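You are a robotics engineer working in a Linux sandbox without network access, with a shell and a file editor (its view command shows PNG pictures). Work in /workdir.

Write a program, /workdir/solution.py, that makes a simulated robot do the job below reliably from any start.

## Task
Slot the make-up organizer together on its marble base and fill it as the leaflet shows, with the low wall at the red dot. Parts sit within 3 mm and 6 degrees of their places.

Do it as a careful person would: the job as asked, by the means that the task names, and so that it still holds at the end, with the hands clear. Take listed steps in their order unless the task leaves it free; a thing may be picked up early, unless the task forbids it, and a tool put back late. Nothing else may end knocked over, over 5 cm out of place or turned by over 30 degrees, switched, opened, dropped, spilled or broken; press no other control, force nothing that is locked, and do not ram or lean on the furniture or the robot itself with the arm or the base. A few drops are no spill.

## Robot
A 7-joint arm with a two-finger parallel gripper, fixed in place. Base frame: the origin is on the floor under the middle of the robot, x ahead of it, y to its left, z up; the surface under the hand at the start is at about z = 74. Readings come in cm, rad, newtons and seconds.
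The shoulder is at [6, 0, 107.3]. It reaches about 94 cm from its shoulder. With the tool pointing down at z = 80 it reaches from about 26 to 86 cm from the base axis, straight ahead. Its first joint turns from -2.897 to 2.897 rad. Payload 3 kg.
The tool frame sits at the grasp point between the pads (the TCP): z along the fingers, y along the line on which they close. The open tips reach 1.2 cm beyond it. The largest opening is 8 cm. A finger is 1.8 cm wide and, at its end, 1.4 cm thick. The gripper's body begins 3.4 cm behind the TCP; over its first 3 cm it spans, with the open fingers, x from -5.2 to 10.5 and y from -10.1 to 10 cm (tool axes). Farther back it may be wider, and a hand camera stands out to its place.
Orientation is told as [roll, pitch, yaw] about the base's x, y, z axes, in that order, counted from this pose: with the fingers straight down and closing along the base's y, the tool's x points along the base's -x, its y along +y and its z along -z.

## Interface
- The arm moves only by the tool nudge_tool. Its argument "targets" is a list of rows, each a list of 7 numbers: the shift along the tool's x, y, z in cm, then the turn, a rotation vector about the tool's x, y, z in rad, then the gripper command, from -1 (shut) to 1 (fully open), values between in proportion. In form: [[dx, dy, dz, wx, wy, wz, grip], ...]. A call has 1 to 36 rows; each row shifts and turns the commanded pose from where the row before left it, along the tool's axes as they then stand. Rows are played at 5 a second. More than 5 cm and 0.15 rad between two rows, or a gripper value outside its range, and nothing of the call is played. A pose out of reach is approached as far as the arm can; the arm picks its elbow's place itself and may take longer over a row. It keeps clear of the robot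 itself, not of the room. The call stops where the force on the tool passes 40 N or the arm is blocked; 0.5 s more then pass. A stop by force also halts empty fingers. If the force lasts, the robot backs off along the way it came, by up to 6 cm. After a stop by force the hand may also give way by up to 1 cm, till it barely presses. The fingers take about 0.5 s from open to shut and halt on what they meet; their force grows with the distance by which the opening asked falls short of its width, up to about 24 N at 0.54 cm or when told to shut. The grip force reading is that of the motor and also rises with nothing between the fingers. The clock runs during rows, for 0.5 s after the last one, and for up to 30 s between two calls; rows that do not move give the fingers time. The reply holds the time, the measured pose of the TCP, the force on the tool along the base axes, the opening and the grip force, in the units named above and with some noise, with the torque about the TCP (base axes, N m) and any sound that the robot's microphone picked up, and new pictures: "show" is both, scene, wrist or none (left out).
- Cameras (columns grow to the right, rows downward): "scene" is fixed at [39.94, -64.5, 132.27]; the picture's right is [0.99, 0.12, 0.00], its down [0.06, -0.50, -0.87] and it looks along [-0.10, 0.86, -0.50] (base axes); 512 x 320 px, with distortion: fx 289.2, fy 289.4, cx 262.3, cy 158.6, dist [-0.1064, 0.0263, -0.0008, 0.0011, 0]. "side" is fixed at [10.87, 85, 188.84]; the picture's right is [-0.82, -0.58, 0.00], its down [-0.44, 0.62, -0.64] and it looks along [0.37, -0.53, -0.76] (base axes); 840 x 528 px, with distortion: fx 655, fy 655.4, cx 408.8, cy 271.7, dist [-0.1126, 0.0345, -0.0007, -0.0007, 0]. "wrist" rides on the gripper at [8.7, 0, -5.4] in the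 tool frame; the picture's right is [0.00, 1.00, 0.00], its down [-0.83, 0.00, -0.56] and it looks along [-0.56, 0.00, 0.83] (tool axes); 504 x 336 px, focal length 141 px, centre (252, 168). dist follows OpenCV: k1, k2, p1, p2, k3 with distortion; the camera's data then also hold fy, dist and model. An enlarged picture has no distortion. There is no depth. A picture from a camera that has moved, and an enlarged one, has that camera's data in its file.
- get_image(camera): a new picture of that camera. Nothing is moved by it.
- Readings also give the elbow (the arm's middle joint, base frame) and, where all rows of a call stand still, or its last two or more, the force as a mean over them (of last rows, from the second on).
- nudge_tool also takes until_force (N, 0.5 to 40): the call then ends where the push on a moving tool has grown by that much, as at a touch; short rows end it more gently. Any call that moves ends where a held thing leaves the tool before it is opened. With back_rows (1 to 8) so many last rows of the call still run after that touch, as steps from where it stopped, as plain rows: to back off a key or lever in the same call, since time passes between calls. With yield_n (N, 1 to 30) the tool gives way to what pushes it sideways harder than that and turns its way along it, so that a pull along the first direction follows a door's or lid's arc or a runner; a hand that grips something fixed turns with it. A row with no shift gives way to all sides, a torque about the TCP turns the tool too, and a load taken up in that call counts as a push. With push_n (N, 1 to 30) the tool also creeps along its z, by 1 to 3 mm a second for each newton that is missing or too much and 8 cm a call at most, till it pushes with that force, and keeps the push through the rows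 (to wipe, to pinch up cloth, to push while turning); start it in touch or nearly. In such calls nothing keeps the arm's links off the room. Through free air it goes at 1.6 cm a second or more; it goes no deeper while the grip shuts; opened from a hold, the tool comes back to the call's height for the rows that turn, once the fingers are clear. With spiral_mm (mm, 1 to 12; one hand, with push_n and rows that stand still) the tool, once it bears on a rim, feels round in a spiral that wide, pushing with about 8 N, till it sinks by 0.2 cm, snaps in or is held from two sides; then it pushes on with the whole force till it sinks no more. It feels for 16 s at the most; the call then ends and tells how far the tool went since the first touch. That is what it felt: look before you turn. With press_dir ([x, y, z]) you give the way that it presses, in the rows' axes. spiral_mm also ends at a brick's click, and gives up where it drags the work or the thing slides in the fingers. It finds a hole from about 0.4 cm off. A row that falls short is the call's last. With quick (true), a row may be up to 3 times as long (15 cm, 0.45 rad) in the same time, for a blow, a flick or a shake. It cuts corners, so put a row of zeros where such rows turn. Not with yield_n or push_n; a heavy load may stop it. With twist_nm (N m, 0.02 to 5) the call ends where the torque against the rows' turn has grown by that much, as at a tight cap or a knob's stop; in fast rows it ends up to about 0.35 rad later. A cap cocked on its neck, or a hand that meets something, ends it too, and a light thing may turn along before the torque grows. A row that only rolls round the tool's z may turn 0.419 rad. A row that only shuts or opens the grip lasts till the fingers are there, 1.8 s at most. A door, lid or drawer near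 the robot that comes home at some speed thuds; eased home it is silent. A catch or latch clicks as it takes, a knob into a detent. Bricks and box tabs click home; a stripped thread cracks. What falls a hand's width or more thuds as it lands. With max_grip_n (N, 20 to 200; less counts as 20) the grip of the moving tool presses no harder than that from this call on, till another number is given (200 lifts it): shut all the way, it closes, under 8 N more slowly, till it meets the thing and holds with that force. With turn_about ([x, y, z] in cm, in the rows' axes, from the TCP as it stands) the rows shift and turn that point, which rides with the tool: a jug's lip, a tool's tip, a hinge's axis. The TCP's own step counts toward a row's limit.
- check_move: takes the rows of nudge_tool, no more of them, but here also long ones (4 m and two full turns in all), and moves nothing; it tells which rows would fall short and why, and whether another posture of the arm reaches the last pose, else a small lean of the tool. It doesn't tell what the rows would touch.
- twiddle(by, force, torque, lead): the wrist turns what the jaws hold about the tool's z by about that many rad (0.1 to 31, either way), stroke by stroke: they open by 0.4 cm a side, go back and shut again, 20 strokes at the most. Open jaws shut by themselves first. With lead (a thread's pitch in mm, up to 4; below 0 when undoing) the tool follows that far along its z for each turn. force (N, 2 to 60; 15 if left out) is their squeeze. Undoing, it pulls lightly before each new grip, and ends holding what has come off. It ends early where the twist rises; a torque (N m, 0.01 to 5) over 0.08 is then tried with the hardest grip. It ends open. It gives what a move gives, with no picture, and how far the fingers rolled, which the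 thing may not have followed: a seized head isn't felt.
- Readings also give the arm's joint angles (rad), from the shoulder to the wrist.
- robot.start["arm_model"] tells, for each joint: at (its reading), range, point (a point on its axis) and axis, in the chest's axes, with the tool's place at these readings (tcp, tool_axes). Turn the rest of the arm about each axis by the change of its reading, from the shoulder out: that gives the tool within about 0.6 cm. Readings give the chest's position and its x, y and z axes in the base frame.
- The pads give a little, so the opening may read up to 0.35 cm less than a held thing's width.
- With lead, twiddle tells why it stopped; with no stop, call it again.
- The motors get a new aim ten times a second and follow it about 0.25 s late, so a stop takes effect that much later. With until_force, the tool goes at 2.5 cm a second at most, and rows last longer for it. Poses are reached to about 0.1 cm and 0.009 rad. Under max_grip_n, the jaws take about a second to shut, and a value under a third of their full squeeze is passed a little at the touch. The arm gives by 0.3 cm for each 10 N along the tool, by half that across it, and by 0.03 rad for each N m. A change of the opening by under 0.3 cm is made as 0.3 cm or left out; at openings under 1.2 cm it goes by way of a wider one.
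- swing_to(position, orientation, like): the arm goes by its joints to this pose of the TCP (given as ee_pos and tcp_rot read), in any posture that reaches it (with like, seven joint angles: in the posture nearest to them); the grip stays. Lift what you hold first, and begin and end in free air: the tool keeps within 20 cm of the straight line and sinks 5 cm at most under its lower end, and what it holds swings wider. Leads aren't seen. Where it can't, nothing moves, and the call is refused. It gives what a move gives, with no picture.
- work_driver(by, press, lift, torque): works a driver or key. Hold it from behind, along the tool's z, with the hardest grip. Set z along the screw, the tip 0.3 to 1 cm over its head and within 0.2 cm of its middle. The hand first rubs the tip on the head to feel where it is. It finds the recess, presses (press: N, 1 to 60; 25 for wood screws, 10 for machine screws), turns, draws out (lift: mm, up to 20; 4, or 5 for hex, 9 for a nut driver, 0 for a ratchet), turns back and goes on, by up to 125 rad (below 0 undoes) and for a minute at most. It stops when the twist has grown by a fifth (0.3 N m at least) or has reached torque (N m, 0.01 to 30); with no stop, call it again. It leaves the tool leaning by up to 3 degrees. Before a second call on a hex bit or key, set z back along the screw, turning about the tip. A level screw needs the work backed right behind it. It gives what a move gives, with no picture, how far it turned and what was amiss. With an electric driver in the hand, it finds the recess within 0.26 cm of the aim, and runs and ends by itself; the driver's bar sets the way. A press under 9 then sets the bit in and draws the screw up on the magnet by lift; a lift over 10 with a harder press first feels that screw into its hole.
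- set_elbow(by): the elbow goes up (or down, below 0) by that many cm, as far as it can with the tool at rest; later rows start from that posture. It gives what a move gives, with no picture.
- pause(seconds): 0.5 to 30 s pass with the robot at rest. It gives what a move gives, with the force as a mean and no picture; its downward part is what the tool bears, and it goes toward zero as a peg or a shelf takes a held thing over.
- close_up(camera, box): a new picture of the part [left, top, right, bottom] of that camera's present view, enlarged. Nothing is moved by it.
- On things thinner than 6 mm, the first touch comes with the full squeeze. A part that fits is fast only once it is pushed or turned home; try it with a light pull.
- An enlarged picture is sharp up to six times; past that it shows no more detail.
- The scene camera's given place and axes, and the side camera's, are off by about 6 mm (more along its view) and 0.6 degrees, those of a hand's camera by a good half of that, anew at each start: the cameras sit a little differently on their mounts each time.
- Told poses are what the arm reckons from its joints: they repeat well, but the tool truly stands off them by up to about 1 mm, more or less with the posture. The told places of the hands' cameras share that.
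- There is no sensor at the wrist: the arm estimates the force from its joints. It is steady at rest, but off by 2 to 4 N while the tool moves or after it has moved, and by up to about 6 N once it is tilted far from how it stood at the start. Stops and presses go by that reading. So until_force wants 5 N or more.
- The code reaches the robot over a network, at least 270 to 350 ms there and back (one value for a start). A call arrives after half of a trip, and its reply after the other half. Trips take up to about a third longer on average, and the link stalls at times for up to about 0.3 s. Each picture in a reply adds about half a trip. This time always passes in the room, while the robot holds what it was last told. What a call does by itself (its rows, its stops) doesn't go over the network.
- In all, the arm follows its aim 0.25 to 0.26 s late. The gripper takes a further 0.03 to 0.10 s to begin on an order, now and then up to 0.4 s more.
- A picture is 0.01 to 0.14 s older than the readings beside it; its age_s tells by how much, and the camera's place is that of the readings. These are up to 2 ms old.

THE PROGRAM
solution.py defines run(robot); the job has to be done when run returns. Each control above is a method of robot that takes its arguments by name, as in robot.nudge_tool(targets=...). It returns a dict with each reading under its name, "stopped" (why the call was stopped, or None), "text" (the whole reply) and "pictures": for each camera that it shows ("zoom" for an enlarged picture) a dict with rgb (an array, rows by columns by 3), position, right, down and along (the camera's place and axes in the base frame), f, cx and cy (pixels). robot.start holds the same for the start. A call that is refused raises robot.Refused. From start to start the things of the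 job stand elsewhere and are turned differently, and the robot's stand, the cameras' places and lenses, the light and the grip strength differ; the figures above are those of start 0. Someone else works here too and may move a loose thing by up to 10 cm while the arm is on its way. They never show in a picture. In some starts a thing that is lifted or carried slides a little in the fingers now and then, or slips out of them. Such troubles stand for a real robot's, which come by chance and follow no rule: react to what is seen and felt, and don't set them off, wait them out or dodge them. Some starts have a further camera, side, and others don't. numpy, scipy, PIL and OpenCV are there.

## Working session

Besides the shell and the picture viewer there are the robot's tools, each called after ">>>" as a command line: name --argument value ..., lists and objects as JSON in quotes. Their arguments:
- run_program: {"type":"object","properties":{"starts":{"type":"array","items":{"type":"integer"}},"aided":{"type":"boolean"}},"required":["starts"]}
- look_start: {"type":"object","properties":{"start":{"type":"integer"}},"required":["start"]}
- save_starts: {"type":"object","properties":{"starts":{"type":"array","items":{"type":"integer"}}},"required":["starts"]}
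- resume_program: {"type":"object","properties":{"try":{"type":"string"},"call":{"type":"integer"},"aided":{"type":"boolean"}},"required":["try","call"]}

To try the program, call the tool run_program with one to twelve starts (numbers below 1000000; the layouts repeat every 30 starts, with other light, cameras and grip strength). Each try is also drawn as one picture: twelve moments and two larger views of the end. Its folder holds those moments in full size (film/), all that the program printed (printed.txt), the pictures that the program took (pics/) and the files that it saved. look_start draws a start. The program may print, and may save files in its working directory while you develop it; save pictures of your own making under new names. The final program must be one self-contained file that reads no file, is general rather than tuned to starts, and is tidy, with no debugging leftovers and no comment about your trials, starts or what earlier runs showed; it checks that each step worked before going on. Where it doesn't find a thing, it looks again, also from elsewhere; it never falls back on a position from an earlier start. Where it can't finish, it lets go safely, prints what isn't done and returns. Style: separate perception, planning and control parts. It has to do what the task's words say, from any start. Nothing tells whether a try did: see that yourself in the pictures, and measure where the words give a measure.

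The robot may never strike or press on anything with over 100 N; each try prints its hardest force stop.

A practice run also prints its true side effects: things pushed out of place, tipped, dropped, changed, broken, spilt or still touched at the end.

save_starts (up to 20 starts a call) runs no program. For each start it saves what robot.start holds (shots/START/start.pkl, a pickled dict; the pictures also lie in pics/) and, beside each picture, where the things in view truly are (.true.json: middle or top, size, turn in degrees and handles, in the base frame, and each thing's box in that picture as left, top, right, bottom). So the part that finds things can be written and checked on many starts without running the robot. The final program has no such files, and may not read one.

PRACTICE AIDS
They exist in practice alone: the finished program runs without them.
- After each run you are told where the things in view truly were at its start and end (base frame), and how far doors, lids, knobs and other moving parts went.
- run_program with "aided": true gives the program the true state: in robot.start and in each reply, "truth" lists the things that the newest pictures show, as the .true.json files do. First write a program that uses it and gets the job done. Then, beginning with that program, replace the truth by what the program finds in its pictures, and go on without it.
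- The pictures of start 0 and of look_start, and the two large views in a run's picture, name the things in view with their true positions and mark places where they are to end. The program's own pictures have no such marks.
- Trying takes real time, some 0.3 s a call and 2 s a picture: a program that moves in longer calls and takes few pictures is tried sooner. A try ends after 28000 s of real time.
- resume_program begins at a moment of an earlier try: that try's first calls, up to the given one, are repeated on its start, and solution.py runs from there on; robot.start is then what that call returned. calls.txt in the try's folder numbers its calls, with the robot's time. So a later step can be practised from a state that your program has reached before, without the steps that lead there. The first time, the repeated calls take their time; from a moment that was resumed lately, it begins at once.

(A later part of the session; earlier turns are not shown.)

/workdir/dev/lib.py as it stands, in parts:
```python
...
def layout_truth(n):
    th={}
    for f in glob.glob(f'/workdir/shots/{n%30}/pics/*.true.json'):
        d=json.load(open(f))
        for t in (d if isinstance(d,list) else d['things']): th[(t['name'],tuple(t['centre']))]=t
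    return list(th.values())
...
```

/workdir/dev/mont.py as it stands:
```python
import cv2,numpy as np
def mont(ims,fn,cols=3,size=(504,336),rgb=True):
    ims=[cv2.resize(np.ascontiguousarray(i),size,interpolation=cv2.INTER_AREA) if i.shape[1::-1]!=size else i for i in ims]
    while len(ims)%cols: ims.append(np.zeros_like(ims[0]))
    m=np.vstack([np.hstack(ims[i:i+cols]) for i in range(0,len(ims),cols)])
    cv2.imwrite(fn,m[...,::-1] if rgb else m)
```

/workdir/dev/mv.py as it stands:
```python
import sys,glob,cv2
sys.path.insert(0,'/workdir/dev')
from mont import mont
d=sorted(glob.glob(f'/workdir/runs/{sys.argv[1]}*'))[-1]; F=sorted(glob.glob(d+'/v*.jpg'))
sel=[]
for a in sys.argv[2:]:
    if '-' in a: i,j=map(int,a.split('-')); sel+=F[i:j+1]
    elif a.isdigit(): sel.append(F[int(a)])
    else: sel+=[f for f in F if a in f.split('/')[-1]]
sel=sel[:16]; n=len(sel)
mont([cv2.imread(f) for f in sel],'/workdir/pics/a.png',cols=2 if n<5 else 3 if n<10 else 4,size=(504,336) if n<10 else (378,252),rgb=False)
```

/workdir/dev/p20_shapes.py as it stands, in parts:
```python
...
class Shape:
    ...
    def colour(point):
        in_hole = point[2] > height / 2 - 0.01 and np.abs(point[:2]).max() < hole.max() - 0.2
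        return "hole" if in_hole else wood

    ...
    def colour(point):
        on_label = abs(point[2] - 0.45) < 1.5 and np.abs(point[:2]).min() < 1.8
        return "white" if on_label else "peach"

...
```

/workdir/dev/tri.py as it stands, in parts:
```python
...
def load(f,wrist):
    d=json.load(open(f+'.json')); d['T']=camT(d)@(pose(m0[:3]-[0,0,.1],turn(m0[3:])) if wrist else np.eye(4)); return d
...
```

View /workdir/pics/b.png

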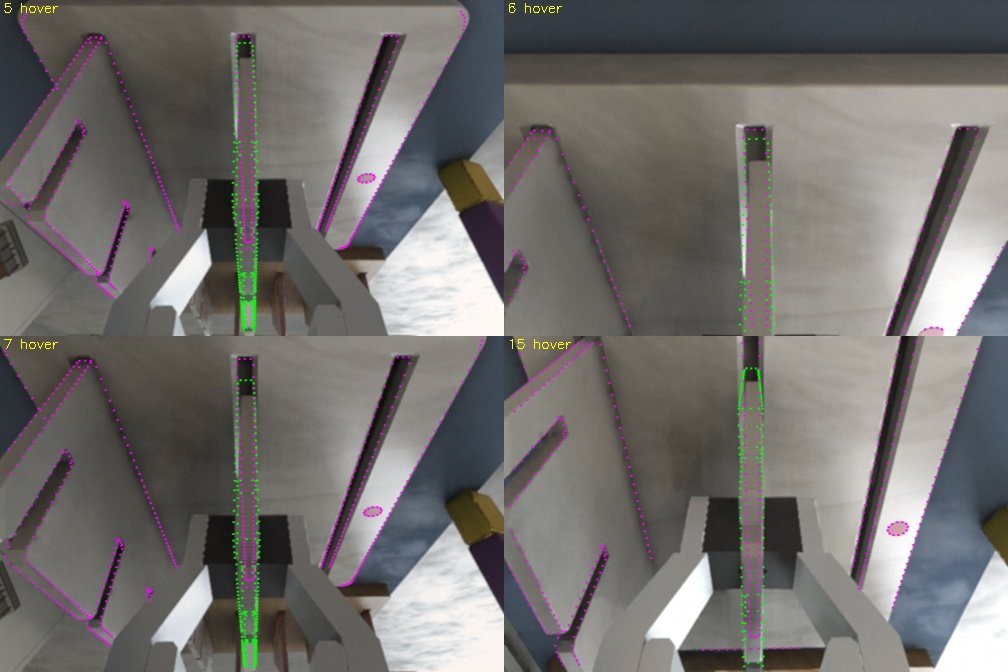

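```bash
cd /workdir; python3 dev/mv.py 014_start40 77-82; python3 - <<'E'
import pickle,numpy as np
np.set_printoptions(precision=2,suppress=True,linewidth=200)
for n in range(30):
    s=pickle.load(open(f'/workdir/shots/{n}/start.pkl','rb')); p=s['pictures']
    c=p['scene']; print(n,np.array(c['position']),np.array(c['along']),round(c['f']),c['rgb'].shape[:2], 'side' in p and np.array(p['side']['position']))
E
```

```text
0 [ 39.94 -64.5  132.27] [-0.1   0.86 -0.5 ] 289 (320, 512) [ 10.87  85.   188.84]
1 [ 22.1   64.54 132.22] [ 0.17 -0.77 -0.61] 291 (320, 512) [ 31.76  62.77 146.03]
2 [  5.28 -64.71 148.14] [ 0.47  0.51 -0.72] 258 (320, 512) [ 22.88 -51.12 196.85]
3 [ 40.33 -49.72 148.18] [ 0.56  0.49 -0.67] 222 (320, 512) [ 24.39  74.24 152.43]
4 [ 40.27  64.67 148.17] [ 0.47 -0.56 -0.68] 283 (320, 512) [ 24.95  62.78 145.29]
5 [ 40.06  64.65 148.1 ] [ 0.11 -0.59 -0.8 ] 290 (320, 512) [ 28.75  63.77 164.38]
6 [ 39.85 -64.62 148.14] [-0.25  0.64 -0.73] 247 (320, 512) [ 32.43 -59.59 172.51]
7 [ 40.13  49.76 148.05] [ 0.22 -0.42 -0.88] 272 (320, 512) [ 30.92  68.28 153.06]
8 [ 40.35 -49.76 148.16] [ 0.59  0.4  -0.71] 216 (320, 512) [ 10.66 -64.24 141.91]
9 [ 40.1   64.61 132.15] [ 0.18 -0.67 -0.72] 252 (320, 512) [ 24.79  82.07 150.98]
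10 [ 39.92  49.73 148.06] [-0.13 -0.47 -0.87] 276 (320, 512) [ 20.68  60.05 144.75]
11 [ 22.15 -49.66 148.12] [ 0.25  0.58 -0.77] 279 (320, 512) [ -1.29 -87.74 160.58]
12 [ 39.84 -64.58 132.19] [-0.28  0.71 -0.65] 216 (320, 512) [ 34.09  47.43 165.6 ]
13 [ 40.36 -64.73 132.19] [ 0.61  0.46 -0.65] 264 (320, 512) [ -5.47  55.65 140.61]
14 [ 40.4  64.8 148.2] [ 0.69 -0.35 -0.63] 200 (320, 512) [ 47.93  79.44 138.75]
15 [ 22.31 -49.65 148.22] [ 0.54  0.6  -0.59] 249 (320, 512) [ 13.54 -40.55 161.53]
16 [ 39.96  49.76 148.03] [-0.07 -0.4  -0.91] 260 (320, 512) [ 21.04 -68.34 147.07]
17 [ 40.11 -49.62 148.13] [ 0.18  0.64 -0.75] 296 (320, 512) [ 24.68 -59.36 185.63]
18 [ 40.23 -64.68 148.14] [ 0.39  0.56 -0.73] 291 (320, 512) [ 39.44  78.15 149.93]
19 [ 22.36  49.73 132.19] [ 0.61 -0.48 -0.63] 262 (320, 512) [ 33.19  66.78 155.52]
20 [ 39.96  64.59 148.15] [-0.07 -0.69 -0.72] 302 (320, 512) [ 30.2  71.9 142.1]
21 [ 22.05 -49.49 132.28] [ 0.08  0.87 -0.49] 200 (320, 512) [ 81.4   61.81 161.24]
22 [  5.09 -49.57 148.18] [ 0.16  0.73 -0.67] 261 (320, 512) [ 86.86  62.93 158.74]
23 [ 39.96  49.71 148.07] [-0.07 -0.5  -0.87] 230 (320, 512) [ 16.15  64.48 161.17]
24 [ 40.2  -64.61 148.18] [ 0.35  0.66 -0.67] 279 (320, 512) [ -15.08 -113.73  186.68]
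25 [ 40.34 -64.65 148.25] [ 0.58  0.6  -0.55] 267 (320, 512) [ 28.91 -52.5  146.31]
26 [ 22.02  49.64 148.11] [ 0.03 -0.63 -0.78] 253 (320, 512) [ 20.    72.07 140.15]
27 [ 40.23 -64.58 148.22] [ 0.39  0.71 -0.58] 245 (320, 512) [ 34.39 -50.11 164.3 ]
28 [  5.11 -64.57 148.18] [ 0.19  0.73 -0.66] 290 (320, 512) [  2.93 -85.03 176.08]
29 [  5.38 -64.67 148.25] [ 0.64  0.56 -0.53] 274 (320, 512) [ 27.55 -40.61 159.8 ]
```

View /workdir/pics/a.png

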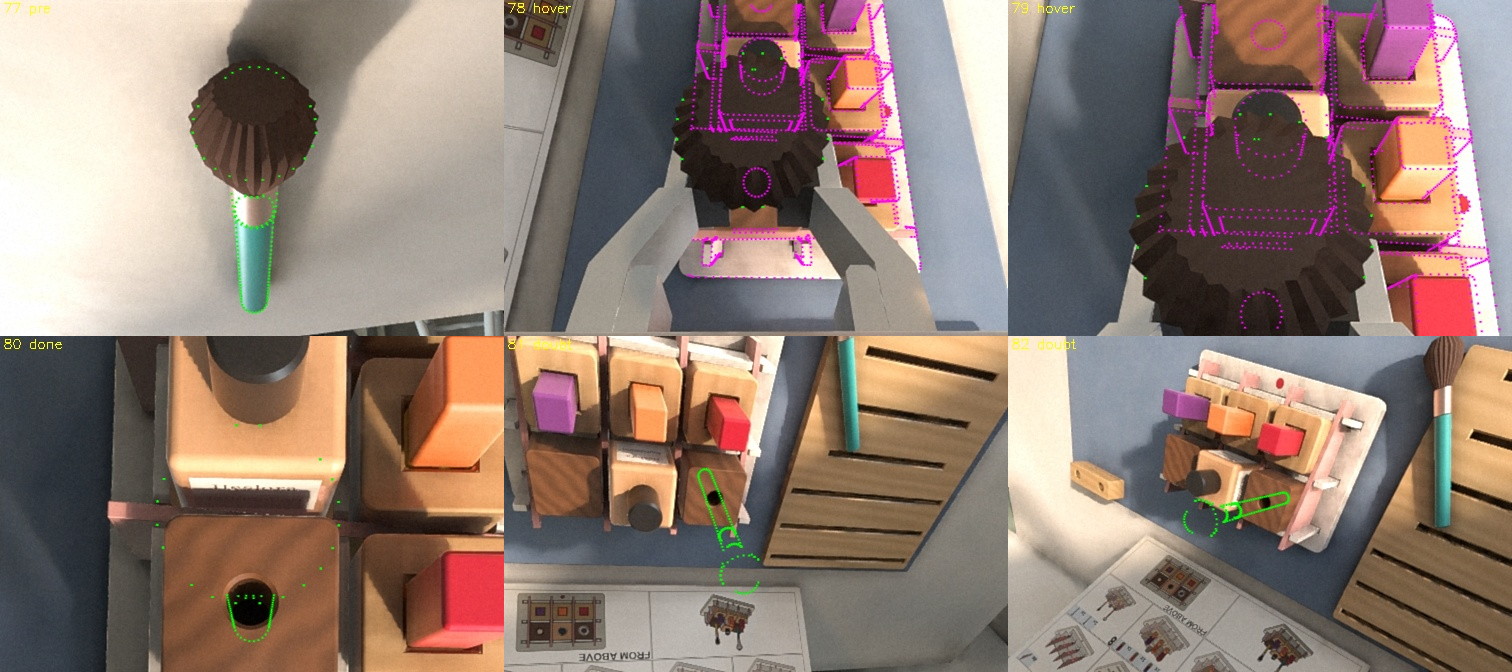

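```bash
cd /workdir; head -18 runs/014_start40/log.txt | cut -c1-150; grep -n "lost\|found" runs/014_start40/log.txt | sed -n 12,50p | cut -c1-120; python3 - <<'E'
import sys; sys.path.insert(0,'/workdir/dev')
from lib import *
for n in range(30):
    print(n,[(t['name'][:11],np.round(t['centre'],1).tolist(),t['tilt']) for t in layout_truth(n) if t['tilt']>1])
E
python3 dev/mv.py 014_start40 32-41
```

```text
  11 spotted [68.7    5.864 76.593] 0.83
  23 base [68.582  5.995 76.517] 0.88 [ 0.101 -0.041 -0.483  0.     0.003  0.001]
  66 furniture [-0.022  0.149 -0.067  0.001  0.001 -0.001] 0.53 leaflet [19.581  1.568 -2.401 -0.    -0.003 -0.007] 0.41
  80 walls p 0.91 0.66 p 0.91 0.78 p 0.98 0.74 p 0.98 0.67 l 0.84 0.72 m 0.96 0.64 t 0.96 0.60
 126   rejected yellow brush [ 82.096 -20.94   82.638] 0.94 0.63 gap -2.33
 126   rejected yellow brush [ 82.096 -20.94   82.638] 0.94 0.63 gap -2.33
 126   rejected teal brush [ 82.083 -26.944  82.731] 0.90 0.63 gap -2.68
 126   rejected teal brush [ 82.078 -26.952  82.705] 0.89 0.68 gap -2.70
 126   rejected teal brush [ 82.13  -26.932  82.484] 0.98 0.63 gap -2.47
 126   found dark holder [ 46.607 -13.739  77.717] tilt 0 c0.90 e0.84
 126   found pale holder [ 67.489 -28.626  77.454] tilt 1 c0.78 e0.82
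 126   found pale holder [ 80.253 -10.246  77.502] tilt 0 c0.80 e0.78
 126   found bottle [41.43  -1.819 79.455] tilt 1 c0.79 e0.54
 126   found yellow brush [ 82.095 -20.939  82.645] tilt 0 c0.93 e0.63
 126   found orange lipstick [ 57.473 -32.718  78.429] tilt 0 c0.54 e0.76
 126   found teal brush [ 82.054 -26.953  82.718] tilt 0 c0.89 e0.62
 126   found purple lipstick [ 72.409 -17.844  78.477] tilt 0 c0.83 e0.74
 126   found red lipstick [54.759 -2.827 78.56 ] tilt 0 c0.79 e0.67
282:1042   lost medium wall [68.628  6.026 78.288]
289:1042   lost teal brush [71.475 11.509 87.008]
306:1050   found teal brush [62.222 23.053 76.69 ] tilt 90 c0.97 e0.68
314:1059   lost pale holder [65.664 11.511 79.281]
322:1059   lost pale holder [65.735  6.049 79.187]
327:1072   lost pink wall [68.577  8.733 79.759]
339:1088   lost pink wall [68.548  3.165 79.657]
342:1089   lost low wall [62.973  6.119 77.747]
345:1089   lost pale holder [65.816  0.693 79.3  ]
357:1140   lost tall wall [74.196  5.938 79.079]
368:1157   lost pink wall [68.55  14.233 79.697]
371:1158   lost bottle [71.275  5.832 81.954]
377:1169   found bottle [76.511  5.501 83.191] tilt 83 c0.72 e0.41
380:1201   found pink wall [66.294 16.05  80.273] tilt 29 c0.91 e0.44
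381:1211   found pink wall [66.062 16.129 80.392] tilt 24 c0.90 e0.45
392:1287   lost bottle [76.511  5.501 83.191]
394:1287   lost pink wall [66.062 16.129 80.392]
395:1295   found bottle [71.252  5.828 81.972] tilt 0 c0.76 e0.70
397:1315   lost pink wall [68.485 -2.256 79.712]
405:1315   lost pink wall [66.294 16.05  80.273]
407:1323   found pink wall [66.686 15.499 78.056] tilt 44 c0.66 e0.47
408:1323   found pink wall [62.64   3.499 78.362] tilt 29 c0.72 e0.40
409:1329   found pink wall [66.183  8.83  81.033] tilt 19 c0.70 e0.46
411:1354   found pink wall [65.683 16.725 81.103] tilt 17 c0.91 e0.37
422:1407   lost pink wall [65.683 16.725 81.103]
431:1427   lost bottle [71.28   5.857 81.943]
433:1427   lost pink wall [66.686 15.499 78.056]
435:1427   lost pink wall [62.64   3.499 78.362]
437:1427   lost pink wall [66.183  8.83  81.033]
438:1440   found pink wall [66.238  8.833 80.766] tilt 16 c0.69 e0.47
439:1440   found bottle [77.205  5.275 82.432] tilt 87 c0.69 e0.47
451:1540   lost pink wall [66.238  8.833 80.766]
453:1540   lost bottle [77.205  5.275 82.432]
454:1552   found bottle [71.264  5.854 81.947] tilt 0 c0.71 e0.67
464:1576   lost bottle [71.264  5.854 81.947]
477:1726   found pink wall [68.486 -2.477 80.41 ] tilt 1 c0.77 e0.42
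486:1751   lost pink wall [68.486 -2.477 80.41 ]
488:1765   found pink wall [66.083  8.839 81.107] tilt 19 c0.67 e0.49
489:1779   found pink wall [62.62   9.305 78.263] tilt 29 c0.79 e0.36
0 []
1 [('pale lipsti', [46.8, -37.4, 77.1], 9)]
2 [('square purp', [48.9, -7.4, 75.0], 90)]
3 [('square oran', [50.5, 0.2, 75.0], 90)]
4 [('square foun', [46.8, -31.6, 80.1], 10), ('square oran', [45.1, -23.7, 75.0], 90)]
5 [('dark brush ', [75.8, -21.2, 78.1], 8), ('square foun', [50.7, -27.6, 76.4], 90)]
6 [('square foun', [82.6, -43.4, 76.4], 90), ('pale lipsti', [53.3, -0.7, 77.4], 14)]
7 [('pale lipsti', [56.6, -30.2, 77.1], 10)]
8 []
9 [('square foun', [45.1, -17.2, 76.4], 90)]
10 [('dark brush ', [81.5, -34.5, 78.3], 21)]
11 [('dark brush ', [76.4, -34.5, 78.3], 12)]
12 [('dark brush ', [47.7, 16.3, 78.2], 15), ('pale lipsti', [48.0, -29.8, 77.3], 13)]
13 [('square foun', [53.9, -40.4, 76.4], 90)]
14 [('dark brush ', [52.4, -27.1, 78.2], 14), ('square foun', [45.2, -20.5, 76.4], 90)]
15 [('pale lipsti', [47.2, 9.4, 77.2], 10), ('square red ', [48.1, -28.3, 75.0], 90), ('square purp', [44.6, 19.9, 75.0], 90)]
16 []
17 []
18 [('dark brush ', [47.6, 18.0, 78.3], 11), ('square foun', [45.7, -2.4, 79.9], 11)]
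19 [('square oran', [44.5, -8.6, 75.0], 90), ('square purp', [43.2, -1.3, 75.0], 90)]
20 []
21 [('pale lipsti', [50.9, -29.5, 77.3], 11)]
22 []
23 [('dark brush ', [47.1, -16.5, 78.2], 10), ('pale lipsti', [47.8, 26.9, 77.2], 14)]
24 [('pale lipsti', [46.8, -1.5, 77.1], 10)]
25 [('pale lipsti', [46.7, 15.2, 77.1], 10), ('square oran', [43.7, -4.4, 75.0], 90)]
26 [('dark brush ', [50.2, -34.9, 78.2], 11), ('square foun', [73.7, -34.9, 80.1], 12)]
27 [('dark brush ', [52.3, 15.4, 78.2], 12)]
28 [('pale lipsti', [81.1, -40.4, 77.1], 10)]
29 []
```

View /workdir/pics/a.png

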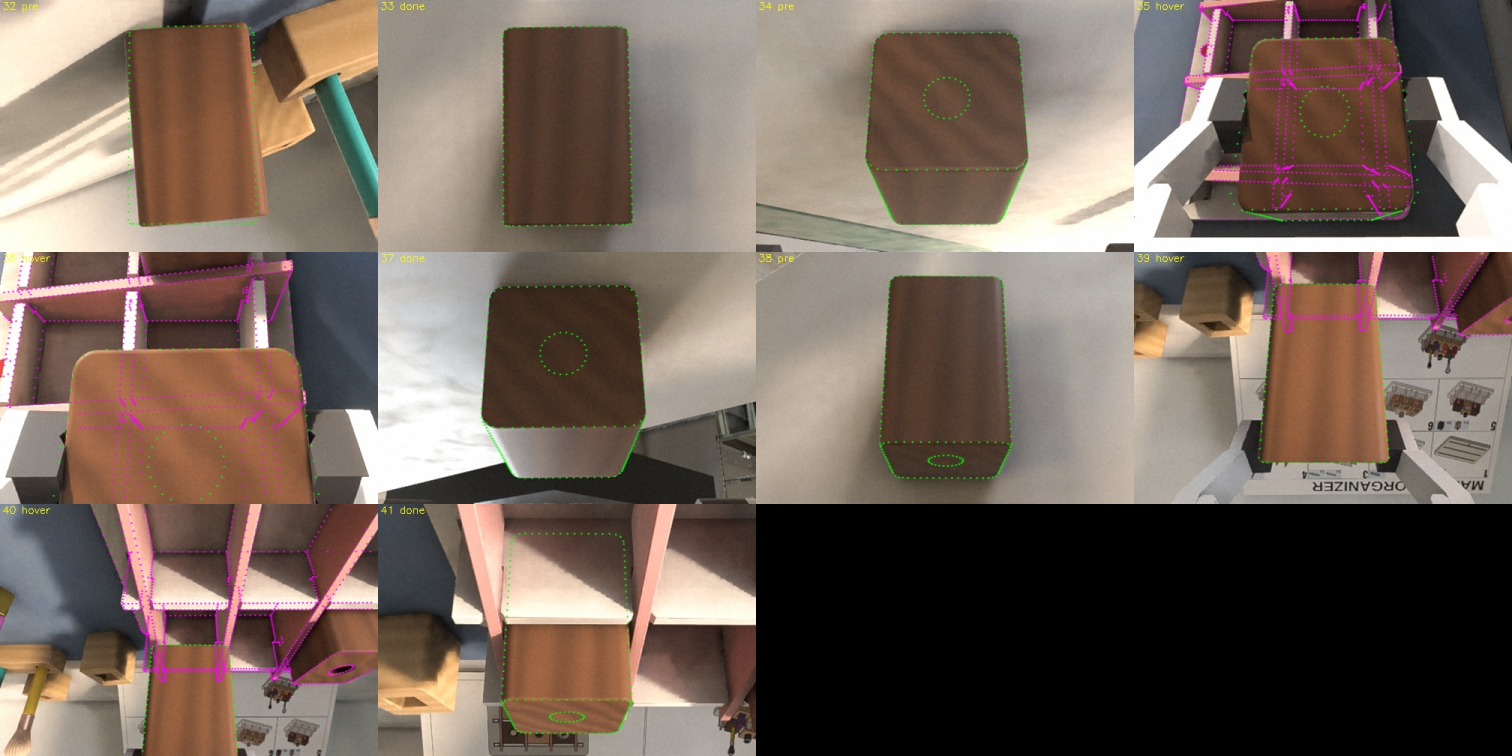

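```bash
cd /workdir/dev; cp -r /workdir/dev /tmp/dev_bak_014 2>/dev/null; python3 - <<'E'
import pickle
s=pickle.load(open('/workdir/shots/0/start.pkl','rb')); print({k:(v if k!='rgb' else v.shape) for k,v in s['pictures']['scene'].items()}); print(list(s['pictures']['wrist']))
d=pickle.load(open(sorted(__import__('glob').glob('/workdir/runs/013_start38/d*.pkl'))[0],'rb')); print([t for t in d['truth'] if 'tall' in t['name']])
E
```

```text
{'position': array([ 39.94, -64.5 , 132.27]), 'right': array([0.9929, 0.1186, 0.    ]), 'down': array([ 0.0592, -0.4952, -0.8668]), 'along': array([-0.1028,  0.8607, -0.4987]), 'f': 289.2, 'cx': 262.3, 'cy': 158.6, 'fy': 289.4, 'dist': array([-0.1064,  0.0263, -0.0008,  0.0011,  0.    ]), 'model': 'radial', 'age_s': 0.111, 'rgb': (320, 512, 3)}
['position', 'right', 'down', 'along', 'f', 'cx', 'cy', 'age_s', 'rgb']
[{'name': 'tall white wall', 'centre': [69.1, 6.0, 81.1], 'size': [19.4, 0.5, 6.6], 'yaw': -90.0, 'tilt': 0, 'foot_top_z': [77.8, 84.4]}]
```

```bash
cd /workdir/dev; diff -rq /workdir/dev /tmp/dev_bak_014; grep -n "View(\|Camera(\|\.picture(\|view\.tool\|view\.opening" p*.py | cut -c1-150
```

```text
Files /workdir/dev/NOTES.md and /tmp/dev_bak_014/NOTES.md differ
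p35_scene.py:47:                     EdgeMatch(finger_shape(view.opening), view.tool, view, Boxes(), reach))
p70_control.py:14:        self.camera = Camera(robot.start["pictures"]["wrist"], self.tool)
p70_control.py:89:        return View(reply["pictures"]["zoom"], camera, self.opening)
p75_survey.py:46:        return [self.hand.picture(points)]
p75_survey.py:70:            fingers = [hand.picture(apply(hand.tool, box_corners(
p75_survey.py:91:                views += near + [self.hand.picture(centre + box_corners([2, -11, -3], [15, 11, 4]))]
p80_work.py:29:        wide = self.hand.picture(part.pose[:3, 3] + box_corners([-20, -20, -4], [20, 20, 6]))
p80_work.py:38:        view = self.hand.picture(part.boxes.grown(0.5).corners())
p80_work.py:79:            view = hand.picture(part.kind.shape.boxes.at(expected).grown(0.8).corners(), 288)
p80_work.py:92:        views = [view, self.hand.picture(
p80_work.py:168:        view = self.hand.picture(part.boxes.grown(0.5).corners())
```

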